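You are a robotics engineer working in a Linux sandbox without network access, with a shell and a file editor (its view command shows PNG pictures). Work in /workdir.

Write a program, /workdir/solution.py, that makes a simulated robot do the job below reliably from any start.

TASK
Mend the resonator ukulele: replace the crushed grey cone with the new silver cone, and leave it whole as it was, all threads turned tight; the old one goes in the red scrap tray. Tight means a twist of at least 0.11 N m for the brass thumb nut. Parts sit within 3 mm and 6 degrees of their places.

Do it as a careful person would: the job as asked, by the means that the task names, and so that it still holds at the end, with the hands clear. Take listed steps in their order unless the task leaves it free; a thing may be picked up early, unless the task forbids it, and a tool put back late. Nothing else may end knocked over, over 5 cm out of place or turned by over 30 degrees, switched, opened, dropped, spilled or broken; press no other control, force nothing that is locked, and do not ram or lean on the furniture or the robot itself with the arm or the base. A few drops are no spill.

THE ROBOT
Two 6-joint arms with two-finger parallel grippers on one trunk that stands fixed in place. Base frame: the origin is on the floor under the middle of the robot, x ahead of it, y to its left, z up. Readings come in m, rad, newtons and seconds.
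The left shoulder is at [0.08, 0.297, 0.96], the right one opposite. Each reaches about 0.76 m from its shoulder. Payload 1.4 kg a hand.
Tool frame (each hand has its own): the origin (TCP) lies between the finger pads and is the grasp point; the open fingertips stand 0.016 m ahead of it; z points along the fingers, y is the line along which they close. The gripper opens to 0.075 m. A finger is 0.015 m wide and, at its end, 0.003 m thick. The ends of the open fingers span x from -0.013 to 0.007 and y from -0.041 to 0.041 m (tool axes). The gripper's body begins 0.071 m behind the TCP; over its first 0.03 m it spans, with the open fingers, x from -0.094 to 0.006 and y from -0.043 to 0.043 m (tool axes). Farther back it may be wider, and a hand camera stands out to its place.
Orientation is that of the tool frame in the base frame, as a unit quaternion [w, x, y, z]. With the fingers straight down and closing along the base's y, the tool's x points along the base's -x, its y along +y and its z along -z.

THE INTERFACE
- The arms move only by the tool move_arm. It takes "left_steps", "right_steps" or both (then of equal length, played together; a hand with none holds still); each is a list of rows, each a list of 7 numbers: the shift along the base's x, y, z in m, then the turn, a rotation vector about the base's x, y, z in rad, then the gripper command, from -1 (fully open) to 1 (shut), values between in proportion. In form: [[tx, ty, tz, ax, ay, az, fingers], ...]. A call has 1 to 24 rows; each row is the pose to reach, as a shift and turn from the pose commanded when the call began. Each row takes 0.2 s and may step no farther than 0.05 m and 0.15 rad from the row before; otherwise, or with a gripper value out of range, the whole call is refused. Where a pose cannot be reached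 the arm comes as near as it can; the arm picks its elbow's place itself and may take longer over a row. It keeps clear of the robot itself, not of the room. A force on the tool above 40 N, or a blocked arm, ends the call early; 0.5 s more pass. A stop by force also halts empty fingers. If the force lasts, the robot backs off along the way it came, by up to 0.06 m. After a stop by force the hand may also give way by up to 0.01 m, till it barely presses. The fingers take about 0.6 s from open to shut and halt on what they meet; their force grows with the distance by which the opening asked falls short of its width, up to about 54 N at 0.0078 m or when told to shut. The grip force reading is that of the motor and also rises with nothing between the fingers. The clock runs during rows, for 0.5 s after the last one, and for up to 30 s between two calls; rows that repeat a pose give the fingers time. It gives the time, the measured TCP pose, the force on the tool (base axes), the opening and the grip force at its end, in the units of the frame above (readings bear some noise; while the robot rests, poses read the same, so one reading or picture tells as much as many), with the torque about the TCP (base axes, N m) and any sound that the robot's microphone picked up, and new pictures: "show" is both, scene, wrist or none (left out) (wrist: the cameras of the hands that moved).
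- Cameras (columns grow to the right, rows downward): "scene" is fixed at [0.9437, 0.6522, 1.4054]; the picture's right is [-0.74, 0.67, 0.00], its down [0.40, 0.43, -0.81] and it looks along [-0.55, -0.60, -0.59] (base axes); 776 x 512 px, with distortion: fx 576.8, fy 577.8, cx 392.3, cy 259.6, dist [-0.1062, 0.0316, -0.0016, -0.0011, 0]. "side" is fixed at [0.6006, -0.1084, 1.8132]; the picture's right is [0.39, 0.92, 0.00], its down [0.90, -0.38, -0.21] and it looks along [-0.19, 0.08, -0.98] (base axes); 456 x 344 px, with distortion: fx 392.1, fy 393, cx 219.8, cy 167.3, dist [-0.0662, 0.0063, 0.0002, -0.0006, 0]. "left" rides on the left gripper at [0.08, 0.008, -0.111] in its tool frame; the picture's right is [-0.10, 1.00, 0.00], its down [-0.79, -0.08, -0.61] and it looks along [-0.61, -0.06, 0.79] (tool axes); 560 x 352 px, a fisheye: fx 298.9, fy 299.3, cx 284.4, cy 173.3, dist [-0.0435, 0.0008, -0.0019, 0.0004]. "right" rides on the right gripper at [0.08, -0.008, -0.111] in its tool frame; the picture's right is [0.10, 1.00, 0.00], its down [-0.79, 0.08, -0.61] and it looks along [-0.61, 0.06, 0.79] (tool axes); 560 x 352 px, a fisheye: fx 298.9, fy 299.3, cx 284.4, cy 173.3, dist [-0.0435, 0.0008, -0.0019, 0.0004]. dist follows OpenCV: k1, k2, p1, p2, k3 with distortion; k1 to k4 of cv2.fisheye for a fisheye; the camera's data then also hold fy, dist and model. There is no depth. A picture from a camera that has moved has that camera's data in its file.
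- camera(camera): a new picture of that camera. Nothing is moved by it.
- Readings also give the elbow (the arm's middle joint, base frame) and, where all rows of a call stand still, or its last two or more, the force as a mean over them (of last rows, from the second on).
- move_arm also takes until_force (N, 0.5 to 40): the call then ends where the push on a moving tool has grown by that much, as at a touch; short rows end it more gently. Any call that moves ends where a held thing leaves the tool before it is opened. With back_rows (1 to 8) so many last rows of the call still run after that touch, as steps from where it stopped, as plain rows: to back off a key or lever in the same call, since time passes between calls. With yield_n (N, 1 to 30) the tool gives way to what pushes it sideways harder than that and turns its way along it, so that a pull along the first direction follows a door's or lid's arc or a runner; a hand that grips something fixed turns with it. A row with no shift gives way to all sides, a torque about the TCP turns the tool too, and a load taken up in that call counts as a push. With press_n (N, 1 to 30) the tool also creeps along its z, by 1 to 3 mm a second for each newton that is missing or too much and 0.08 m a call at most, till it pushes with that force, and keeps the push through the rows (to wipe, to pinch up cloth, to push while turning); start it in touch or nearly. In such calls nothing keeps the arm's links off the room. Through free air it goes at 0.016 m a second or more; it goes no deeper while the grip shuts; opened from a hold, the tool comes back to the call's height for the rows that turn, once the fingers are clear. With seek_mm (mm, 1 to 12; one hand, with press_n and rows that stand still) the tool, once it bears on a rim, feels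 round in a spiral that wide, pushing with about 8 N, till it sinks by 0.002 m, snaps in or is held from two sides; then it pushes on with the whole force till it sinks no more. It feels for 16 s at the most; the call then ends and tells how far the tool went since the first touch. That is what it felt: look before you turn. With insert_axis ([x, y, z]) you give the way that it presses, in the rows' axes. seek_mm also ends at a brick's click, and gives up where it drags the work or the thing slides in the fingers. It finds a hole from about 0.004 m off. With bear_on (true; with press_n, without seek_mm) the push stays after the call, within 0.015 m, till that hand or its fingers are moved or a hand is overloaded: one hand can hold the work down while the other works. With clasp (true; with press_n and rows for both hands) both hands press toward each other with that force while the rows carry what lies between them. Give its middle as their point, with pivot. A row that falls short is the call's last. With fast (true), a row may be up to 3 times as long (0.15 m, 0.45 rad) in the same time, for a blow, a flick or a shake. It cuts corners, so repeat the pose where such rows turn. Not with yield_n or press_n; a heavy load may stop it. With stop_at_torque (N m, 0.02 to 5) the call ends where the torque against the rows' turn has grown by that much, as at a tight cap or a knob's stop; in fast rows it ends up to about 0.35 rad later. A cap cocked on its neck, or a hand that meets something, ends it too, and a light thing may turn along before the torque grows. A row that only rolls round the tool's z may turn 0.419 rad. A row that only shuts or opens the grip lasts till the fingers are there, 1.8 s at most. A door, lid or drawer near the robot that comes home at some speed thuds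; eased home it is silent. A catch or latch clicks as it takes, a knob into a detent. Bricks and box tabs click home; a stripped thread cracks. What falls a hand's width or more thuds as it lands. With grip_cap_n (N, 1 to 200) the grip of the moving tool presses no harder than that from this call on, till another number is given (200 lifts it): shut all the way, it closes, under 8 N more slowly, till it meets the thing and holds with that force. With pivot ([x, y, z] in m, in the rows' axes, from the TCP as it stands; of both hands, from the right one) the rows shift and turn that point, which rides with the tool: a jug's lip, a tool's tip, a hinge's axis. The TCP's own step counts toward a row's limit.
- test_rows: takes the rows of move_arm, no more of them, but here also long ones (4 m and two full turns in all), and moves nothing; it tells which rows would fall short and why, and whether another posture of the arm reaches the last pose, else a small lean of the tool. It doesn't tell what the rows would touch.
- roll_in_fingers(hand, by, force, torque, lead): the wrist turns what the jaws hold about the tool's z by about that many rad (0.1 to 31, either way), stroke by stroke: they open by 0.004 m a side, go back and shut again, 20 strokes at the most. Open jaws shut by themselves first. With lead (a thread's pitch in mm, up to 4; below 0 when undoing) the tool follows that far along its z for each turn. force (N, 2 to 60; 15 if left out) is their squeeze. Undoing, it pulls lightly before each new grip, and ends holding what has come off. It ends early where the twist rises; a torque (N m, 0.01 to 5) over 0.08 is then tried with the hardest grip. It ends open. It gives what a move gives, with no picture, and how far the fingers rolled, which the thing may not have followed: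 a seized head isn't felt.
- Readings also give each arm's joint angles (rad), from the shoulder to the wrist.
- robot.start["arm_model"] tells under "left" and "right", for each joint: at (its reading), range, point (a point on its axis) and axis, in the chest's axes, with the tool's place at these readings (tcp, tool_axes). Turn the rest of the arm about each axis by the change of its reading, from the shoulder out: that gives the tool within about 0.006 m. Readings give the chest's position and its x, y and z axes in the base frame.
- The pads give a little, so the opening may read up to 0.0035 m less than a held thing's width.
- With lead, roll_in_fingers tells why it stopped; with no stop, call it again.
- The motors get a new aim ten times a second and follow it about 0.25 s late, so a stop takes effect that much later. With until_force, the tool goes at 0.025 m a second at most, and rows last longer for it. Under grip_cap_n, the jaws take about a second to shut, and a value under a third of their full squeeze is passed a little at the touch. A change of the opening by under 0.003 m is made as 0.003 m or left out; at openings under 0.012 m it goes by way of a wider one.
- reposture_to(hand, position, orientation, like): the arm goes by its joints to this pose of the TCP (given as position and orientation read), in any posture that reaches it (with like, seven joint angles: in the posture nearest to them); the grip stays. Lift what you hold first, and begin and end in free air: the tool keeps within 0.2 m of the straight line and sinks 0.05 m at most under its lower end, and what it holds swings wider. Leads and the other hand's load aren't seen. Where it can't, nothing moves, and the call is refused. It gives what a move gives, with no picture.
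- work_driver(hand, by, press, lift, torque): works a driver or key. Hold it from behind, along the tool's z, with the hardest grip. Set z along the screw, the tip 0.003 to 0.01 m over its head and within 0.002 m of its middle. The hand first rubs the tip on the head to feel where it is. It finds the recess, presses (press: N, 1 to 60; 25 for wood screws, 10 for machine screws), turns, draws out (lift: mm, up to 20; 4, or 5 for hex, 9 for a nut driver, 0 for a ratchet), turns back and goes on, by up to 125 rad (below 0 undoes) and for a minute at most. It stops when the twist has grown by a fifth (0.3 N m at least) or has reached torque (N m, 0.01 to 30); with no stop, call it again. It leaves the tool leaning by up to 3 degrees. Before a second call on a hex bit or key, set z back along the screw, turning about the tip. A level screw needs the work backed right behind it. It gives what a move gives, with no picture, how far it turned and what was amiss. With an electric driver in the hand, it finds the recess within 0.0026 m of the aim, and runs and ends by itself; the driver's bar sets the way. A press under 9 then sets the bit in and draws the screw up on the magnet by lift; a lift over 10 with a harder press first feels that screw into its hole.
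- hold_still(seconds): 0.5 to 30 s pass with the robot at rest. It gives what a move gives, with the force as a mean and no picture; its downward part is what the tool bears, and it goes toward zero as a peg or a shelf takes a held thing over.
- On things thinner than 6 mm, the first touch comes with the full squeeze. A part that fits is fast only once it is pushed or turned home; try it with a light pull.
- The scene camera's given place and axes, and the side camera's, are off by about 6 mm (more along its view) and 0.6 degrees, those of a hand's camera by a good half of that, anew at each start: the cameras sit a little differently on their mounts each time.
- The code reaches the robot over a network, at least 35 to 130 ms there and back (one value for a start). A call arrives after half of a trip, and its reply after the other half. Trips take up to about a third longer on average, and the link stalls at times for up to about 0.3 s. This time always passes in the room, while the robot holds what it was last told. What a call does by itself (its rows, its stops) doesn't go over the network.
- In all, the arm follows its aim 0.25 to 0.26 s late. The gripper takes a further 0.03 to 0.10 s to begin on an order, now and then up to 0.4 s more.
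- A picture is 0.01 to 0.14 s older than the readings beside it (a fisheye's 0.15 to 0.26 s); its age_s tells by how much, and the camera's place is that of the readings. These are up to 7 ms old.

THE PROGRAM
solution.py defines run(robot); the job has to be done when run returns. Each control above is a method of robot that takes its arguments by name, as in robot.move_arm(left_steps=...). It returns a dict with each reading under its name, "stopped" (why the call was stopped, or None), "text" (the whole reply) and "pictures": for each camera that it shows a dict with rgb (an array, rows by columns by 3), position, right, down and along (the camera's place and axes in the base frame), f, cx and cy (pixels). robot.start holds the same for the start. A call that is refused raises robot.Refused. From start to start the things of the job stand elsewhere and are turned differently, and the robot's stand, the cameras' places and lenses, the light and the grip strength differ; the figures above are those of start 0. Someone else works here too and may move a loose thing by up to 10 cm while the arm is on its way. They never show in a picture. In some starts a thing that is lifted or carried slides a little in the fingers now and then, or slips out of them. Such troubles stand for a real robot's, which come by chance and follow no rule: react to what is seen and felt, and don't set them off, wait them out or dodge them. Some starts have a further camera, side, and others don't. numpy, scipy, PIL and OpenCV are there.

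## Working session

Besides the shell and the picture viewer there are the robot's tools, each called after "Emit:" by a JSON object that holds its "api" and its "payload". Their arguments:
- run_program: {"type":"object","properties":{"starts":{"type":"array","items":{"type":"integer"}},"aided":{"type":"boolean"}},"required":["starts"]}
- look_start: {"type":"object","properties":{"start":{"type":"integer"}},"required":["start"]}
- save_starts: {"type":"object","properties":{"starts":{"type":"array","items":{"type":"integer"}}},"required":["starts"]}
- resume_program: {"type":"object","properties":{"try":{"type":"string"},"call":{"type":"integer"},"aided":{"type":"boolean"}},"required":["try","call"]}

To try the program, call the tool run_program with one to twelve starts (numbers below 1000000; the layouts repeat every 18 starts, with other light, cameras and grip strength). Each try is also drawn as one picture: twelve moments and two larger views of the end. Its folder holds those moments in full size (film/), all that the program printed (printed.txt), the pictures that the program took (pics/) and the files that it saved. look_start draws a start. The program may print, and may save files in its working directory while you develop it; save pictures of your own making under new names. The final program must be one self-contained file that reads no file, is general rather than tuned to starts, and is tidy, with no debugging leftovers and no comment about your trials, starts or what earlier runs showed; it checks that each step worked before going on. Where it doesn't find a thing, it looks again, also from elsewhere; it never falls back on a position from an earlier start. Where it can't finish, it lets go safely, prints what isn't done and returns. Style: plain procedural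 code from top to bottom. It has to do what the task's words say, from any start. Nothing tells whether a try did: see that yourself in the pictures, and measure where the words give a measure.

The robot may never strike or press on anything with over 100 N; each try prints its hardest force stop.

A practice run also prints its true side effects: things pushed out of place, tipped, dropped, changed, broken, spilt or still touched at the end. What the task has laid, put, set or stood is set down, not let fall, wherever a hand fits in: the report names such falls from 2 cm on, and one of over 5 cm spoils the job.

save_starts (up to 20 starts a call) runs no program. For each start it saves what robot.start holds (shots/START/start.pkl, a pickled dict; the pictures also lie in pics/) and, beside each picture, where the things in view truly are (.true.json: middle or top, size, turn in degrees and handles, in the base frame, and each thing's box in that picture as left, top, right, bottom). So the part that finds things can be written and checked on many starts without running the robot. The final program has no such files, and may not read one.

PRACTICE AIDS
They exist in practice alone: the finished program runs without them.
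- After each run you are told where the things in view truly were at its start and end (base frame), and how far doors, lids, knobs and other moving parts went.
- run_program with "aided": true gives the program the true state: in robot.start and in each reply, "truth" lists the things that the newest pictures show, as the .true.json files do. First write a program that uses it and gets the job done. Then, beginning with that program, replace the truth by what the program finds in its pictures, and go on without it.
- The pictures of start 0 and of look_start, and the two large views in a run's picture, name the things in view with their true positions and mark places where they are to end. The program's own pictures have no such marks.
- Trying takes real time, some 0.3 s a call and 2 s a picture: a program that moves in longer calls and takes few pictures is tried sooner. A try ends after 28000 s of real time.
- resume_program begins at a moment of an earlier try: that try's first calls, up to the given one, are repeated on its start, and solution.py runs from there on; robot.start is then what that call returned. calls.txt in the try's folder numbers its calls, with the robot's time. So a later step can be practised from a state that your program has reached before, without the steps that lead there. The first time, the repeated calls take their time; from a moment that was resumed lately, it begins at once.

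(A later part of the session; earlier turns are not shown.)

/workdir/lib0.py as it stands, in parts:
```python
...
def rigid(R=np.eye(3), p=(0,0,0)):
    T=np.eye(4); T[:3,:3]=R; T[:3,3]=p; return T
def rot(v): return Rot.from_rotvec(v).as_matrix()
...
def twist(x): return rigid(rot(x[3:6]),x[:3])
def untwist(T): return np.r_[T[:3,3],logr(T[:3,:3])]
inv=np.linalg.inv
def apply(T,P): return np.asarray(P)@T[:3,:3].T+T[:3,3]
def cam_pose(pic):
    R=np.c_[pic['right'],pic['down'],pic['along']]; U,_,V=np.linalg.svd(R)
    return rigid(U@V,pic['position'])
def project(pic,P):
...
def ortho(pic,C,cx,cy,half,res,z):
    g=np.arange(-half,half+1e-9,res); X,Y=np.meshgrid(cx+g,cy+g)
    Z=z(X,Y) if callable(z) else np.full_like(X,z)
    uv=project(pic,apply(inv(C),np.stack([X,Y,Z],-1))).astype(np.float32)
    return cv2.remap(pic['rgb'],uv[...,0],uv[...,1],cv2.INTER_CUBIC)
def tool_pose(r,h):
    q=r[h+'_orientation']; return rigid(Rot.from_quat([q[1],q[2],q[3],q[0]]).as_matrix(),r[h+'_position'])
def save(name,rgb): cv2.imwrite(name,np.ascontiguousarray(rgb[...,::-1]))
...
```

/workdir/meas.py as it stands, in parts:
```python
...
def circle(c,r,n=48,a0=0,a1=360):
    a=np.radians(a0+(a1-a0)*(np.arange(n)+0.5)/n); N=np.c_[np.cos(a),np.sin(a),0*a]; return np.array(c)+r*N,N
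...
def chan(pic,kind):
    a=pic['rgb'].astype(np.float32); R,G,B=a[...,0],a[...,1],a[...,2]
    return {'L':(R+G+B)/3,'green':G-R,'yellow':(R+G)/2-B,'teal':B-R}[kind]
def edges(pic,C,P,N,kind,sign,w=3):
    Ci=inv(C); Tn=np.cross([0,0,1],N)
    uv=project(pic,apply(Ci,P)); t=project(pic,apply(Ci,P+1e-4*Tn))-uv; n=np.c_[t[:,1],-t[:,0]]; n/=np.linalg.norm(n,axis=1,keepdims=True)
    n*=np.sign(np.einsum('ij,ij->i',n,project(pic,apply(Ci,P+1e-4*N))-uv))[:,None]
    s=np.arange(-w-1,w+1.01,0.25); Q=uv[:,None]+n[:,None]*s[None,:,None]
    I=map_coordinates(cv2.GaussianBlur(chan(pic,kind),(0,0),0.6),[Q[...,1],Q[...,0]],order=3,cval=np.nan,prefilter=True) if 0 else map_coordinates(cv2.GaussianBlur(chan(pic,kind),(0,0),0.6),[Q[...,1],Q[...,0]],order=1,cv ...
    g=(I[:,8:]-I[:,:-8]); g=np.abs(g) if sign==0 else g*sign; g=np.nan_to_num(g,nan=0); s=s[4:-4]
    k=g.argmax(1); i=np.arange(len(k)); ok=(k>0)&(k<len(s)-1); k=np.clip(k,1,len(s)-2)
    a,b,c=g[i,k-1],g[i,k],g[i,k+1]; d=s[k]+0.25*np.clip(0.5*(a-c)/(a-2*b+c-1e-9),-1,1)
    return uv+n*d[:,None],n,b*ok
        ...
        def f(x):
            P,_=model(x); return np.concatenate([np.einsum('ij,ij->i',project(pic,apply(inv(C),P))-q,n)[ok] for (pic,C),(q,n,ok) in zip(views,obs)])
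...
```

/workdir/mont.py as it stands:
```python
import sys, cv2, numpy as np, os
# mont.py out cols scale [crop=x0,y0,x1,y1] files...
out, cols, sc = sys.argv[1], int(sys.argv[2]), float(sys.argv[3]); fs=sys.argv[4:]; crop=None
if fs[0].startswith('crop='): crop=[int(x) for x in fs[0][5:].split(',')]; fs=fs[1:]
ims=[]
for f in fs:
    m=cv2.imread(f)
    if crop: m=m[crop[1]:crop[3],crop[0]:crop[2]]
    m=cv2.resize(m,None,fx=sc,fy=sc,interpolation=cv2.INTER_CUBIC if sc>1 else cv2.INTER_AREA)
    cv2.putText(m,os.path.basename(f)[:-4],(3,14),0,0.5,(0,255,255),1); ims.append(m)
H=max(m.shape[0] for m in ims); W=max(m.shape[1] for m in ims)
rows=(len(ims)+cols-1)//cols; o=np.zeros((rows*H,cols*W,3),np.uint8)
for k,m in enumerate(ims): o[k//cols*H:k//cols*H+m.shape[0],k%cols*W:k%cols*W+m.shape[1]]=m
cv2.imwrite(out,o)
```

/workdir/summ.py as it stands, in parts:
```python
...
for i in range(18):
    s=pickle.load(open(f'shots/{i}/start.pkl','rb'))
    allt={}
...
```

View /workdir/v/a.png

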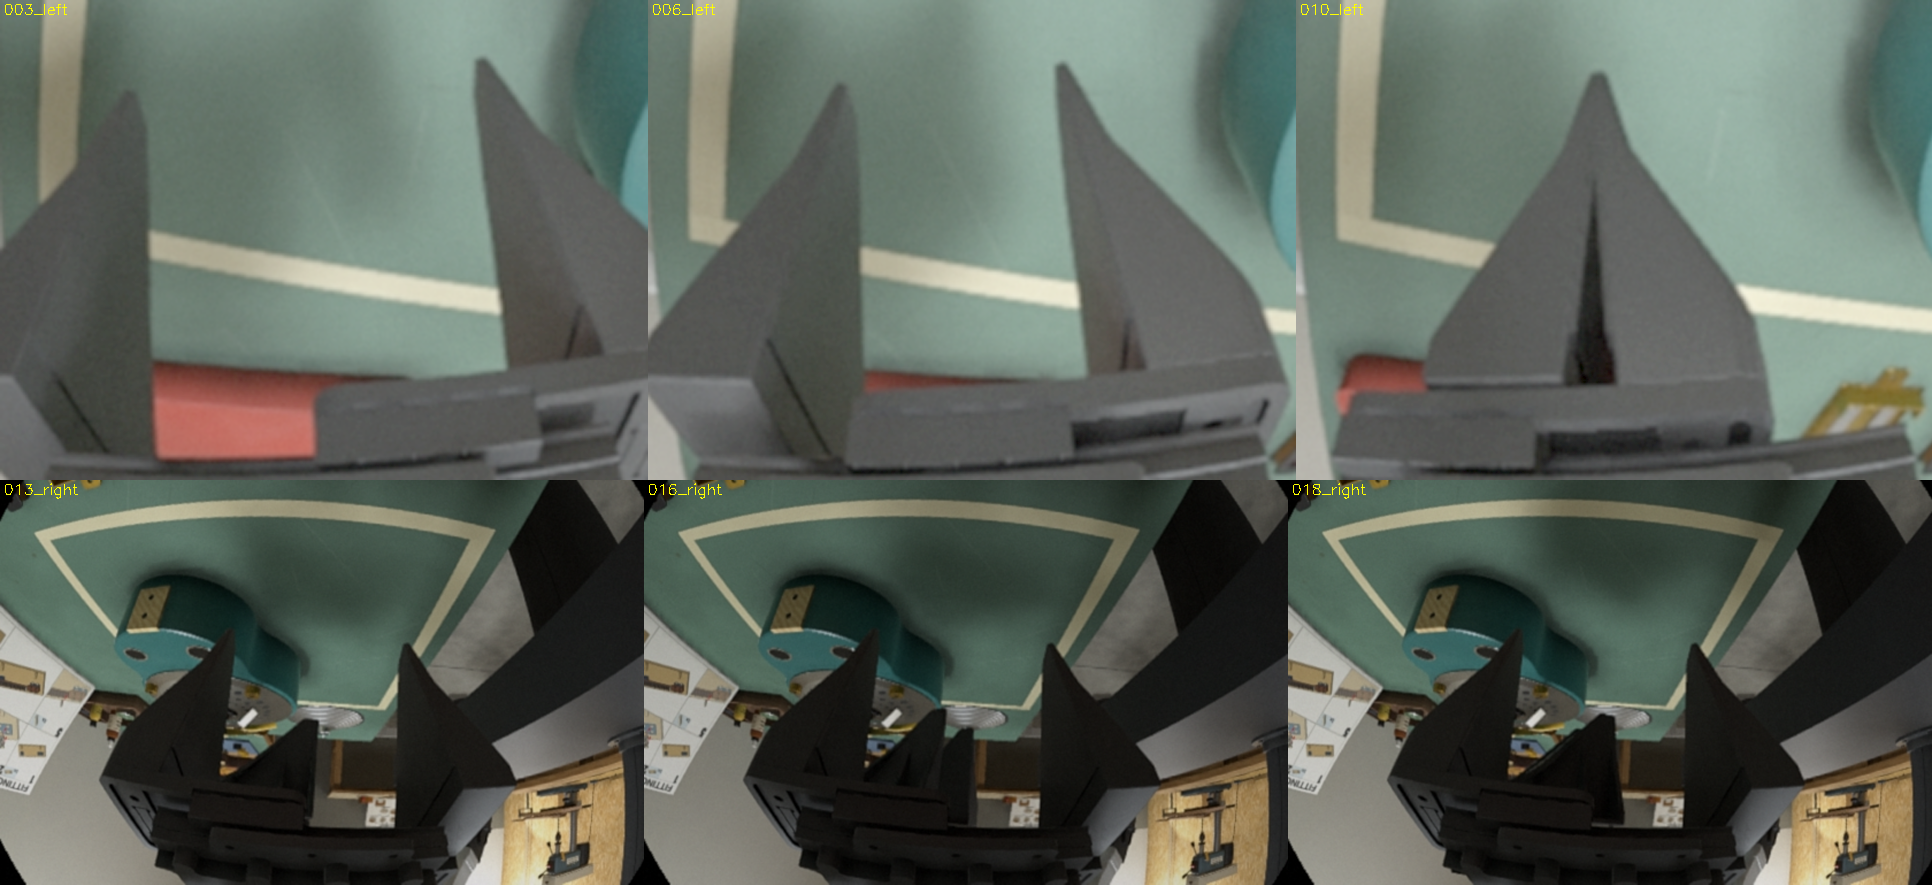

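```bash
cd /workdir; cat > t6.py <<'E'
from meas import *
L=pickle.load(open('runs/005_start3/log.pkl','rb'))
S=[r for r in L[3:8]]
X=twist(np.mean([untwist(inv(tool_pose(r,'left'))@cam_pose(r['pictures']['left'])) for r in S],0)); print(X)
c=X[:3,3]; ts=np.arange(-0.6,0.5,0.0005); out=[]
for phi in np.arange(30.5,56,0.75):
    d=np.array([-np.sin(np.radians(phi)),0,np.cos(np.radians(phi))]); row=[]
    for r in S:
        pic=r['pictures']['left']; uv=project(pic,(d+ts[:,None]*[0,1,0])@X[:3,:3])
        I=map_coordinates(cv2.GaussianBlur(pic['rgb'][...,1].astype(np.float32),(0,0),0.5),[uv[:,1],uv[:,0]],order=1)
        m=I<75; e=np.flatnonzero(np.diff(m.astype(int)))
        ee=[]
        for k in e:
            a,b=I[max(k-25,0):k+26].min(),I[max(k-25,0):k+26].max(); seg=I[max(k-25,0):k+26]; f=np.clip((seg-a)/(b-a),0,1)
            ee.append(ts[max(k-25,0)]+0.0005*((1-f).sum() if seg[-1]>seg[0] else f.sum()))
        row.append(ee)
    ok=[i for i,e in enumerate(row) if len(e)==4]
    if len(ok)<3: print(phi,[len(e) for e in row]); continue
    g=np.array([S[i]['left_finger_gap'] for i in ok]); s=''
    for j,sg in enumerate((-1,-1,1,1)):
        t=np.array([row[i][j] for i in ok]); a,b=np.polyfit(sg*g/2,t,1); rho=1/a; p=c+rho*d; p[1]=c[1]+b*rho
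        s+=str((p*1e3).round(1))+' '
    print(phi,len(ok),s)
E
python3 t6.py; python3 mont.py v/a.png 2 5 crop=170,170,320,310 runs/005_start3/pics/01[38]_right.png;  python3 -c "
import cv2,numpy as np
a=cv2.imread('v/a.png'); a=(255*(a/255)**0.45).astype('uint8'); cv2.imwrite('v/a.png',a)"
```

```text
[[-0.0974 -0.7862 -0.6102  0.0799]
 [ 0.9952 -0.0776 -0.0588  0.007 ]
 [-0.0011 -0.613   0.79   -0.1095]
 [ 0.      0.      0.      1.    ]]
30.5 [8, 6, 6, 8, 8]
31.25 [10, 6, 10, 10, 10]
32.0 [10, 8, 8, 10, 10]
32.75 [8, 8, 8, 8, 10]
33.5 [8, 8, 10, 8, 10]
34.25 [10, 8, 12, 8, 10]
35.0 [8, 8, 8, 8, 10]
35.75 [8, 10, 8, 8, 12]
36.5 [8, 8, 10, 8, 10]
37.25 [8, 8, 8, 8, 12]
38.0 [6, 10, 8, 8, 12]
38.75 [6, 8, 10, 8, 10]
39.5 [8, 10, 8, 8, 12]
40.25 [4, 10, 10, 8, 12]
41.0 [4, 12, 8, 8, 12]
41.75 [6, 10, 10, 8, 12]
42.5 [4, 8, 10, 8, 12]
43.25 [7, 7, 14, 8, 6]
44.0 [9, 7, 7, 13, 7]
44.75 [7, 5, 9, 15, 7]
45.5 [4, 5, 5, 5, 5]
46.25 [4, 5, 5, 5, 5]
47.0 [5, 4, 5, 5, 5]
47.75 4 [ -2.5 -27.4 -34.7] [-35.7  -5.9  -4.5] [-36.8  -4.   -3.4] [  0.   16.3 -36.9] 
48.5 4 [ -2.  -27.8 -37. ] [-36.8  -6.   -6.3] [-38.   -4.   -5.2] [  0.6  16.9 -39.3] 
49.25 3 [ -0.8 -27.9 -39.9] [-38.8  -6.2  -7.2] [-39.1  -3.8  -7. ] [ -0.1  17.8 -40.6] 
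50.0 3 [  0.9 -27.6 -43.2] [-39.9  -6.3  -8.9] [-39.4  -3.8  -9.3] [ -0.5  18.5 -42. ] 
50.75 3 [ -2.2 -30.1 -42.4] [-41.4  -6.4 -10.4] [-40.4  -3.7 -11.2] [ -0.8  19.  -43.6] 
51.5 3 [ -0.8 -29.9 -45.3] [-42.6  -6.4 -12.1] [-42.3  -3.6 -12.3] [ -1.5  19.6 -44.8] 
52.25 3 [ -1.4 -30.7 -46.5] [-44.3  -6.7 -13.3] [-46.   -3.4 -12. ] [ -2.4  20.1 -45.8] 
53.0 3 [-53.9 -68.1  -8.7] [-46.8  -7.  -14. ] [-46.6  -3.2 -14.1] [ -2.7  20.2 -47.3] 
53.75 3 [-54.1 -68.  -11.2] [-46.5  -6.7 -16.8] [-49.3  -3.  -14.7] [ -2.4  20.1 -49.2] 
54.5 [5, 3, 3, 4, 4]
55.25 [2, 3, 3, 4, 4]
```

View /workdir/v/a.png

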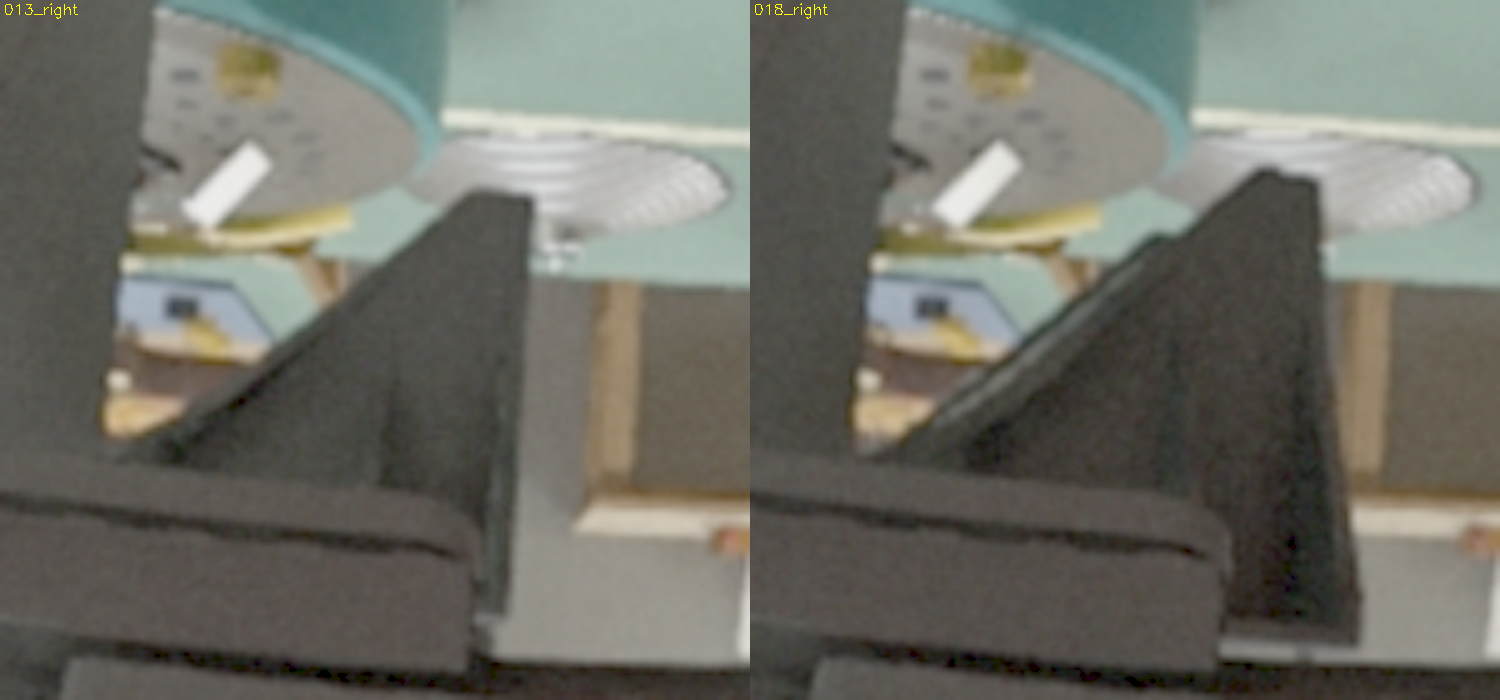

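```bash
cd /workdir; sed -i 's/m=I<75/m=cv2.GaussianBlur(I[None],(0,0),3)[0]<50/; s/np.arange(30.5,56,0.75)/np.r_[np.arange(28,36,0.4),np.arange(36,48,1.5)]/; s/ts=np.arange(-0.6,0.5,0.0005)/ts=np.arange(-0.55,0.45,0.0005)/' t6.py; python3 t6.py
```

```text
[[-0.0974 -0.7862 -0.6102  0.0799]
 [ 0.9952 -0.0776 -0.0588  0.007 ]
 [-0.0011 -0.613   0.79   -0.1095]
 [ 0.      0.      0.      1.    ]]
28.0 [4, 0, 0, 2, 0]
28.4 [4, 0, 2, 2, 0]
28.799999999999997 [8, 0, 2, 2, 0]
29.199999999999996 [6, 2, 2, 2, 0]
29.599999999999994 [8, 0, 2, 2, 0]
29.999999999999993 [6, 2, 2, 2, 0]
30.39999999999999 [6, 2, 4, 2, 2]
30.79999999999999 [11, 2, 4, 2, 2]
31.19999999999999 [8, 2, 4, 2, 2]
31.599999999999987 [10, 4, 8, 6, 6]
31.999999999999986 [9, 6, 8, 8, 6]
32.399999999999984 [8, 6, 8, 8, 6]
32.79999999999998 [8, 4, 8, 8, 6]
33.19999999999998 [8, 4, 8, 8, 6]
33.59999999999998 [10, 4, 8, 6, 8]
33.99999999999998 [10, 2, 10, 8, 8]
34.39999999999998 [10, 4, 8, 6, 6]
34.799999999999976 [8, 4, 10, 6, 4]
35.199999999999974 [12, 4, 8, 6, 4]
35.59999999999997 [8, 4, 8, 6, 4]
36.0 [8, 4, 10, 6, 4]
37.5 [8, 2, 8, 10, 4]
39.0 [10, 2, 4, 8, 4]
40.5 [10, 2, 2, 8, 4]
42.0 [10, 2, 2, 8, 2]
43.5 [9, 2, 2, 6, 4]
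45.0 [10, 5, 2, 6, 2]
46.5 [8, 3, 3, 7, 3]
```

```bash
cd /workdir; cat >> meas.py <<'E'
def edges2(pic,C,P,Tn,kind,sign,w=3):
    Ci=inv(C)
    uv=project(pic,apply(Ci,P)); t=project(pic,apply(Ci,P+1e-4*Tn))-uv; n=np.c_[t[:,1],-t[:,0]]; n/=np.linalg.norm(n,axis=1,keepdims=True)
    s=np.arange(-w-1,w+1.01,0.25); Q=uv[:,None]+n[:,None]*s[None,:,None]
    I=map_coordinates(cv2.GaussianBlur(chan(pic,kind),(0,0),0.6),[Q[...,1],Q[...,0]],order=1,cval=np.nan)
    g=(I[:,8:]-I[:,:-8]); g=np.abs(g) if sign==0 else g*sign; g=np.nan_to_num(g,nan=0); s=s[4:-4]
    k=g.argmax(1); i=np.arange(len(k)); ok=(k>0)&(k<len(s)-1); k=np.clip(k,1,len(s)-2)
    a,b,c=g[i,k-1],g[i,k],g[i,k+1]; d=s[k]+0.25*np.clip(0.5*(a-c)/(a-2*b+c-1e-9),-1,1)
    return uv+n*d[:,None],n,b*ok
def seg(p,q,n):
    t=(np.arange(n)+0.5)[:,None]/n; p,q=np.array(p,float),np.array(q,float); d=q-p
    return p+t*d,np.tile(d/np.linalg.norm(d),(n,1))
def cat(L): return tuple(np.concatenate(x) for x in zip(*L))
def draw(pic,C,P,sc=4,im=None,col=(255,0,255)):
    if im is None: im=cv2.resize(pic['rgb'],None,fx=sc,fy=sc,interpolation=cv2.INTER_CUBIC)
    for u in project(pic,apply(inv(C),P)): cv2.circle(im,tuple(np.round(((u+0.5)*sc-0.5)*16).astype(int)),20,col,-1,cv2.LINE_AA,4)
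    return im
E
cat > t6.py <<'E'
from meas import *
L=pickle.load(open('runs/005_start3/log.pkl','rb'))
S=[r for r in L[3:8]]
X=twist(np.mean([untwist(inv(tool_pose(r,'left'))@cam_pose(r['pictures']['left'])) for r in S],0))
def model(x,gap):
    # x: cam shift(3), far-edge: x at z=5, x at z=-30, t at -30 ; outer: t tip, t kink, z kink, t at z=-35, x at -35
    o=[]
    for s in (1,-1):
        f=lambda a,t,z:[a,s*(gap/2+t),z]
        ls=[(f(x[3],0,0.010),f(x[4],x[5],-0.015),14),(f(x[11],x[7],-0.004),f(0.006,x[6],0.013),8),(f(x[10],x[9],-0.035),f(x[11],x[8],-0.011),12)]
        if gap<0.04: ls=ls[1:]
        ls.append((f(0.006,0.002,0.016),f(0.006,0.001,0.016),1))
        for p,q,n in ls:
            P,T=seg(p,q,n); o.append((P,T*s))
    P,T=cat(o); return P-x[:3],T
x0=np.array([0,0.004,0,-0.01,-0.033,0.001,0.003,0.006,0.009,0.022,0.004,0.006]); x=x0.copy()
for w in (10,8,6,4,3,2,2):
    obs=[edges2(r['pictures']['left'],X,*model(x,r['left_finger_gap']),'L',-1,w) for r in S]
    def f(x): return np.concatenate([np.einsum('ij,ij->i',project(r['pictures']['left'],apply(inv(X),model(x,r['left_finger_gap'])[0]))-q,n)[b>8] for r,(q,n,b) in zip(S,obs)]+[(x-x0)/0.02])
    s=least_squares(f,x,loss='soft_l1',f_scale=0.4,x_scale=1e-3); x=s.x; print((x*1e3).round(1),len(s.fun),np.median(abs(s.fun)))
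save('v/a.png',np.hstack([draw(r['pictures']['left'],X,model(x,r['left_finger_gap'])[0])[500:1050,680:1650] for r in (S[0],S[3])]))
E
python3 t6.py
```

```text
[  5.2   5.1  -4.7 -13.2 -34.9   1.1   3.2   6.5   8.   19.1   4.    5.7] 273 0.16387728654838907
[  4.9   5.1  -4.8 -13.7 -34.2   0.9   2.9   6.6   8.1  19.5   3.5   5.1] 282 0.16552881485156096
[  5.    5.1  -5.1 -13.4 -34.    1.    3.    6.6   8.1  19.4   3.6   5.1] 281 0.17029724854019607
[  5.    5.1  -5.  -13.4 -34.2   1.    3.    6.7   8.2  19.4   3.6   5. ] 279 0.17228575369385785
[  5.    5.1  -5.  -13.4 -34.2   1.    3.    6.7   8.3  19.4   3.5   4.9] 277 0.16543641935073902
[  5.    5.1  -5.1 -13.4 -34.3   1.    3.    6.7   8.3  19.5   3.5   4.9] 276 0.1619936662465705
[  5.    5.1  -5.1 -13.4 -34.3   1.    3.    6.7   8.3  19.5   3.5   4.9] 276 0.16221267542086393
```

View /workdir/v/a.png

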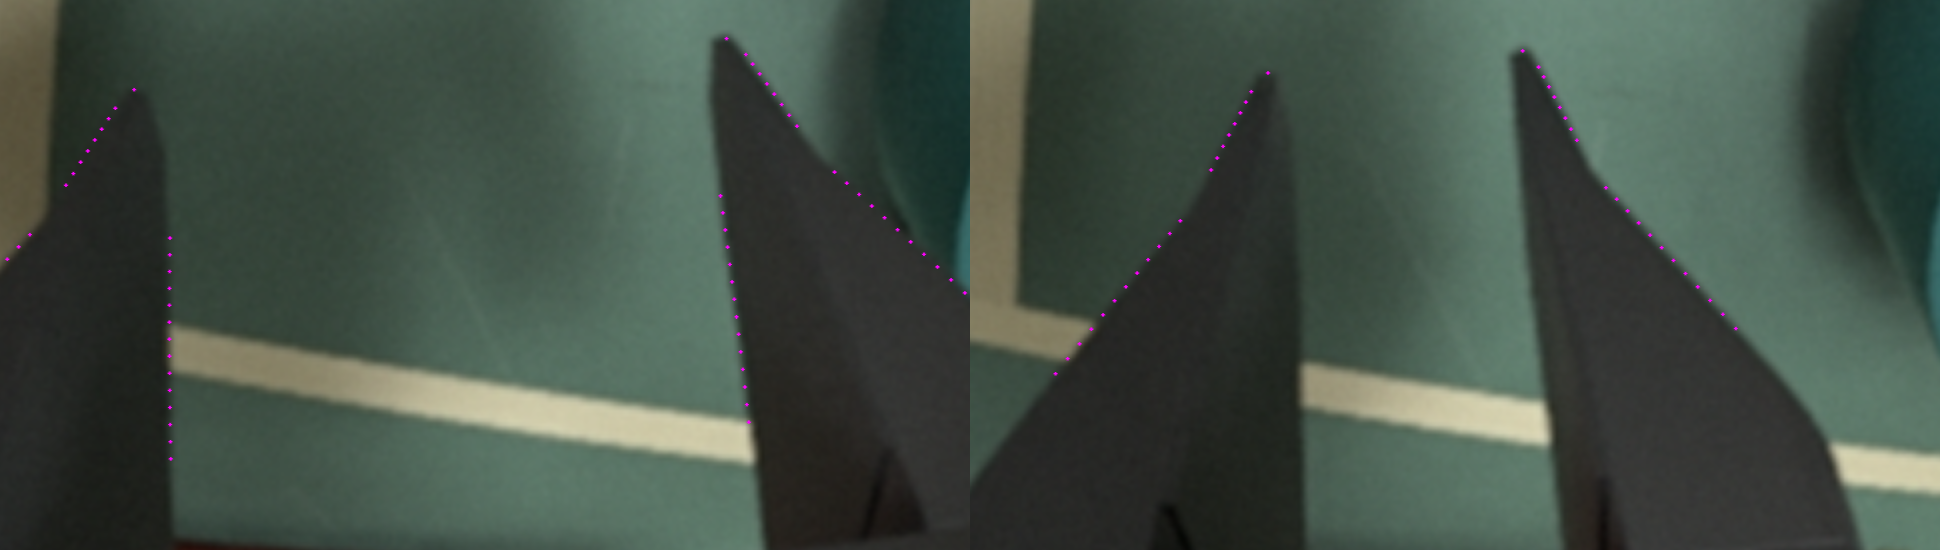

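```bash
cd /workdir; cat > t7.py <<'E'
from meas import *
from scipy.sparse import lil_matrix
S=[]
for i in range(18):
    r=pickle.load(open(f'shots/{i}/start.pkl','rb'))
    for h in ('left','right'): S.append((r['pictures'][h],inv(tool_pose(r,h))@cam_pose(r['pictures'][h]),r[h+'_finger_gap'],len(S)))
L=pickle.load(open('runs/005_start3/log.pkl','rb'))
for r in L[3:8]: S.append((r['pictures']['left'],S[6][1],r['left_finger_gap'],6))
def model(x,gap):
    o=[]
    for s in (1,-1):
        f=lambda a,t,z:[a,s*(gap/2+t),z]
        ls=[(f(x[0],0,0.012),f(x[1],x[2],-0.015),14),(f(x[8],x[4],-0.004),f(0.006,x[3],0.013),8),(f(x[7],x[6],-0.035),f(x[8],x[5],-0.011),12),(f(0.002,x[9],0.016),f(-0.004,x[9],0.016),3)]
        if gap<0.04: ls=ls[1:3]
        ls.append((f(0.006,0.0017,x[10]),f(0.006,0.0007,x[10]),1))
        for p,q,n in ls:
            P,T=seg(p,q,n); o.append((P,T*s))
    return cat(o)
x0=np.array([-0.0117,-0.0343,0.001,0.003,0.0067,0.0083,0.0195,0.0035,0.0049,0,0.016]); x=x0.copy(); Y=np.zeros((36,6))
def cam(X,y): return rigid(rot(y[3:])@X[:3,:3],X[:3,3]+y[:3])
for it,w in enumerate((16,12,8,6,4,3,2,2)):
    obs=[edges2(p,cam(X,Y[k]),*model(x,g),'L',-1,w) for p,X,g,k in S]
    def f(z):
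        Y=z[11:].reshape(-1,6); x=z[:11]; M={g:model(x,g)[0] for g in set(s[2] for s in S)}
        return np.concatenate([np.einsum('ij,ij->i',project(p,apply(inv(cam(X,Y[k])),M[g]))-q,n)*(b>8) for (p,X,g,k),(q,n,b) in zip(S,obs)]+[(x-x0)/([0.01]*9+[1e-4]*2 if it>3 else 1e-5),(Y/([0.02]*3+[0.02]*3)).ravel()])
    s=least_squares(f,np.r_[x,Y.ravel()],loss='soft_l1',f_scale=0.4,x_scale=1e-3,max_nfev=8); x=s.x[:11]; Y=s.x[11:].reshape(-1,6)
print((x*1e3).round(2),np.median(abs(s.fun)))
for k in range(36):
    X=S[k][1]; N=untwist(X)
    print(k//2,'LR'[k%2],'given',(X[:3,3]*1e3).round(1),'shift',(Y[k,:3]*1e3).round(1),np.degrees(Y[k,3:]).round(2),round(S[k][0]['f']),S[k][0]['cx'],S[k][0]['cy'])
print(Y[::2].mean(0)*1e3,Y[1::2].mean(0)*1e3,Y.std(0)*1e3)
E
time python3 t7.py
```

```text
[ -9.57 -33.05   1.01   3.34   6.37   7.67  17.71   6.     6.     0.03  16.  ] 0.10928907343136515
0 L given [  80.8    8.  -110.9] shift [ 2.6  0.8 -2.6] [ 0.04  0.45 -0.43] 299 284.4 173.3
0 R given [  80.2   -7.8 -111.5] shift [-4.5  2.4  4.8] [ 0.21 -0.19 -0.11] 299 284.4 173.3
1 L given [  79.7    7.9 -111.3] shift [0.7 3.9 1.1] [-0.01 -0.16 -0.38] 299 284.4 173.3
1 R given [  80.6   -8.1 -111.2] shift [-0.4  2.3  4.2] [-0.02  0.1  -0.45] 299 284.4 173.3
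2 L given [  81.1    8.  -111. ] shift [1.  3.3 2. ] [-0.14 -0.09  0.2 ] 299 284.4 173.3
2 R given [  80.    -8.1 -111.4] shift [-1.1 -0.3  0.5] [ 0.06  0.33 -0.36] 299 284.4 173.3
3 L given [  80.2    7.9 -109.3] shift [ 6.2  3.7 -6.4] [-0.45 -0.22  0.05] 299 284.4 173.3
3 R given [  79.9   -7.6 -111.9] shift [ 0.8  3.8 -0.6] [ 0.01  0.02 -0.1 ] 299 284.4 173.3
4 L given [  80.2    8.4 -111.1] shift [-4.2  3.1 -1. ] [-0.22 -0.03  0.11] 299 284.4 173.3
4 R given [  80.4   -8.1 -111.4] shift [ 2.8  1.6 -5. ] [-0.43  0.14 -0.13] 299 284.4 173.3
5 L given [  79.9    7.7 -110.6] shift [-0.7 -2.1  0. ] [-0.11 -0.14  0.06] 299 284.4 173.3
5 R given [  80.7   -8.3 -111.5] shift [ 2.6  3.2 -1. ] [ 0.1  -0.35  0.08] 299 284.4 173.3
6 L given [  80.5    8.6 -110.8] shift [-1.9 -0.4  4.8] [-0.17  0.14 -0.08] 299 284.4 173.3
6 R given [  79.    -8.2 -109.4] shift [-0.3  3.7 -0.6] [ 0.37 -0.25 -0.15] 299 284.4 173.3
7 L given [  80.8    7.3 -111. ] shift [ 3.3  4.1 -3.5] [-0.08  0.47  0.51] 299 284.4 173.3
7 R given [  79.9   -7.5 -111.4] shift [ 3.7 -1.4  1.1] [ 0.14 -0.05  0.34] 299 284.4 173.3
8 L given [  80.4    8.1 -111.1] shift [ 3.6  0.7 -2.1] [ 0.04 -0.12  0.07] 299 284.4 173.3
8 R given [  80.2   -8.3 -111.3] shift [-3.5  0.6 12.9] [-0.31 -0.05  0.01] 299 284.4 173.3
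9 L given [  80.4    7.1 -110.8] shift [-4.   3.   6.8] [-0.2  -0.12  0.03] 299 284.4 173.3
9 R given [  80.4   -7.3 -111.5] shift [ 1.6 -0.4  1.5] [-0.34 -0.09  0.16] 299 284.4 173.3
10 L given [  80.9    7.8 -111.2] shift [-6.6  1.1  3. ] [-0.21 -0.18 -0.14] 299 284.4 173.3
10 R given [  81.1   -7.7 -110.5] shift [-8.7 -0.6  3.4] [-0.1  -0.02 -0.33] 299 284.4 173.3
11 L given [  79.9    7.8 -111.1] shift [-0.6 -1.4  0.6] [ 0.1   0.06 -0.25] 299 284.4 173.3
11 R given [  80.4   -8.  -111.3] shift [-5.9  2.1  4.5] [-0.21  0.18 -0.03] 299 284.4 173.3
12 L given [  80.1    8.2 -110.9] shift [ 1.9 -1.9  0.6] [-0.18 -0.13 -0.12] 299 284.4 173.3
12 R given [  80.5   -8.  -111. ] shift [-1.3 -3.  -1.5] [-0.39 -0.07 -0.24] 299 284.4 173.3
13 L given [  80.9    8.2 -110.9] shift [-1.1 -2.   0.8] [-0.36  0.11  0.08] 299 284.4 173.3
13 R given [  80.4   -7.8 -111. ] shift [-4.1 -0.6 -1. ] [-0.13  0.13 -0.03] 299 284.4 173.3
14 L given [  81.1    7.2 -110.8] shift [-1.5 -3.   6.9] [-0.08 -0.12 -0.05] 299 284.4 173.3
14 R given [  79.9   -7.7 -111.5] shift [ 1.  -0.9  4.9] [ 0.18 -0.24  0.15] 299 284.4 173.3
15 L given [  79.6    7.5 -110.8] shift [ 0.9 -0.7  0.3] [-0.2   0.41  0.04] 299 284.4 173.3
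15 R given [  81.1   -7.5 -111.4] shift [ 4.3  4.3 -5.4] [ 0.05  0.08 -0.28] 299 284.4 173.3
16 L given [  80.     7.4 -110.9] shift [ 6.9 -0.3 -4.6] [0.21 0.1  0.27] 299 284.4 173.3
16 R given [  80.8   -7.6 -111.2] shift [ 0.3  0.  -0.3] [0.17 0.07 0.06] 299 284.4 173.3
17 L given [  80.8    7.  -110.9] shift [-2.   3.5  5.3] [-0.31  0.16 -0.12] 299 284.4 173.3
17 R given [  80.7   -7.1 -111.1] shift [2.3 0.4 0.8] [-0.2   0.11 -0.15] 299 284.4 173.3
[ 0.2551  0.8627  0.6662 -2.259   0.5738 -0.1369] [-0.5757  0.9509  1.2846 -0.8101 -0.1294 -1.5024] [3.4535 2.1758 3.8753 3.4688 3.3925 3.6955]
real	0m30.192s
user	0m38.496s
sys	0m0.318s
```

```bash
cd /workdir
cat > t8.py <<'E'
from lib0 import *
ims=[]
for i in (0,5,7,16,1,12,8,13):
    r=pickle.load(open(f'shots/{i}/start.pkl','rb')); o=[]
    for cam in ('scene','side'):
        p=r['pictures'][cam]; o.append(ortho(p,cam_pose(p),0.45,0.1,0.5,0.002,0.74).astype(float))
    g=[(m[...,1]-m[...,0]>8)*1000+m.sum(2) for m in o]
    m=np.where((g[0]>g[1])[...,None],o[0],o[1]).astype(np.uint8).copy()
    px=lambda x,y:(int((x+0.05)/0.002),int((y+0.4)/0.002))
    for y in (0.3,-0.3):
        for rad in (0.48,0.2): cv2.circle(m,px(0.06,y),int(rad/0.002),(255,255,0),1)
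    m=np.ascontiguousarray(m[::-1,::-1].transpose(1,0,2))[50:440]; cv2.putText(m,str(i),(5,25),0,1,(0,255,255),2); ims.append(m)
save('v/a.png',np.vstack([np.hstack(ims[:4]),np.hstack(ims[4:])]))
E
python3 t8.py
```

```text
(no output)
```

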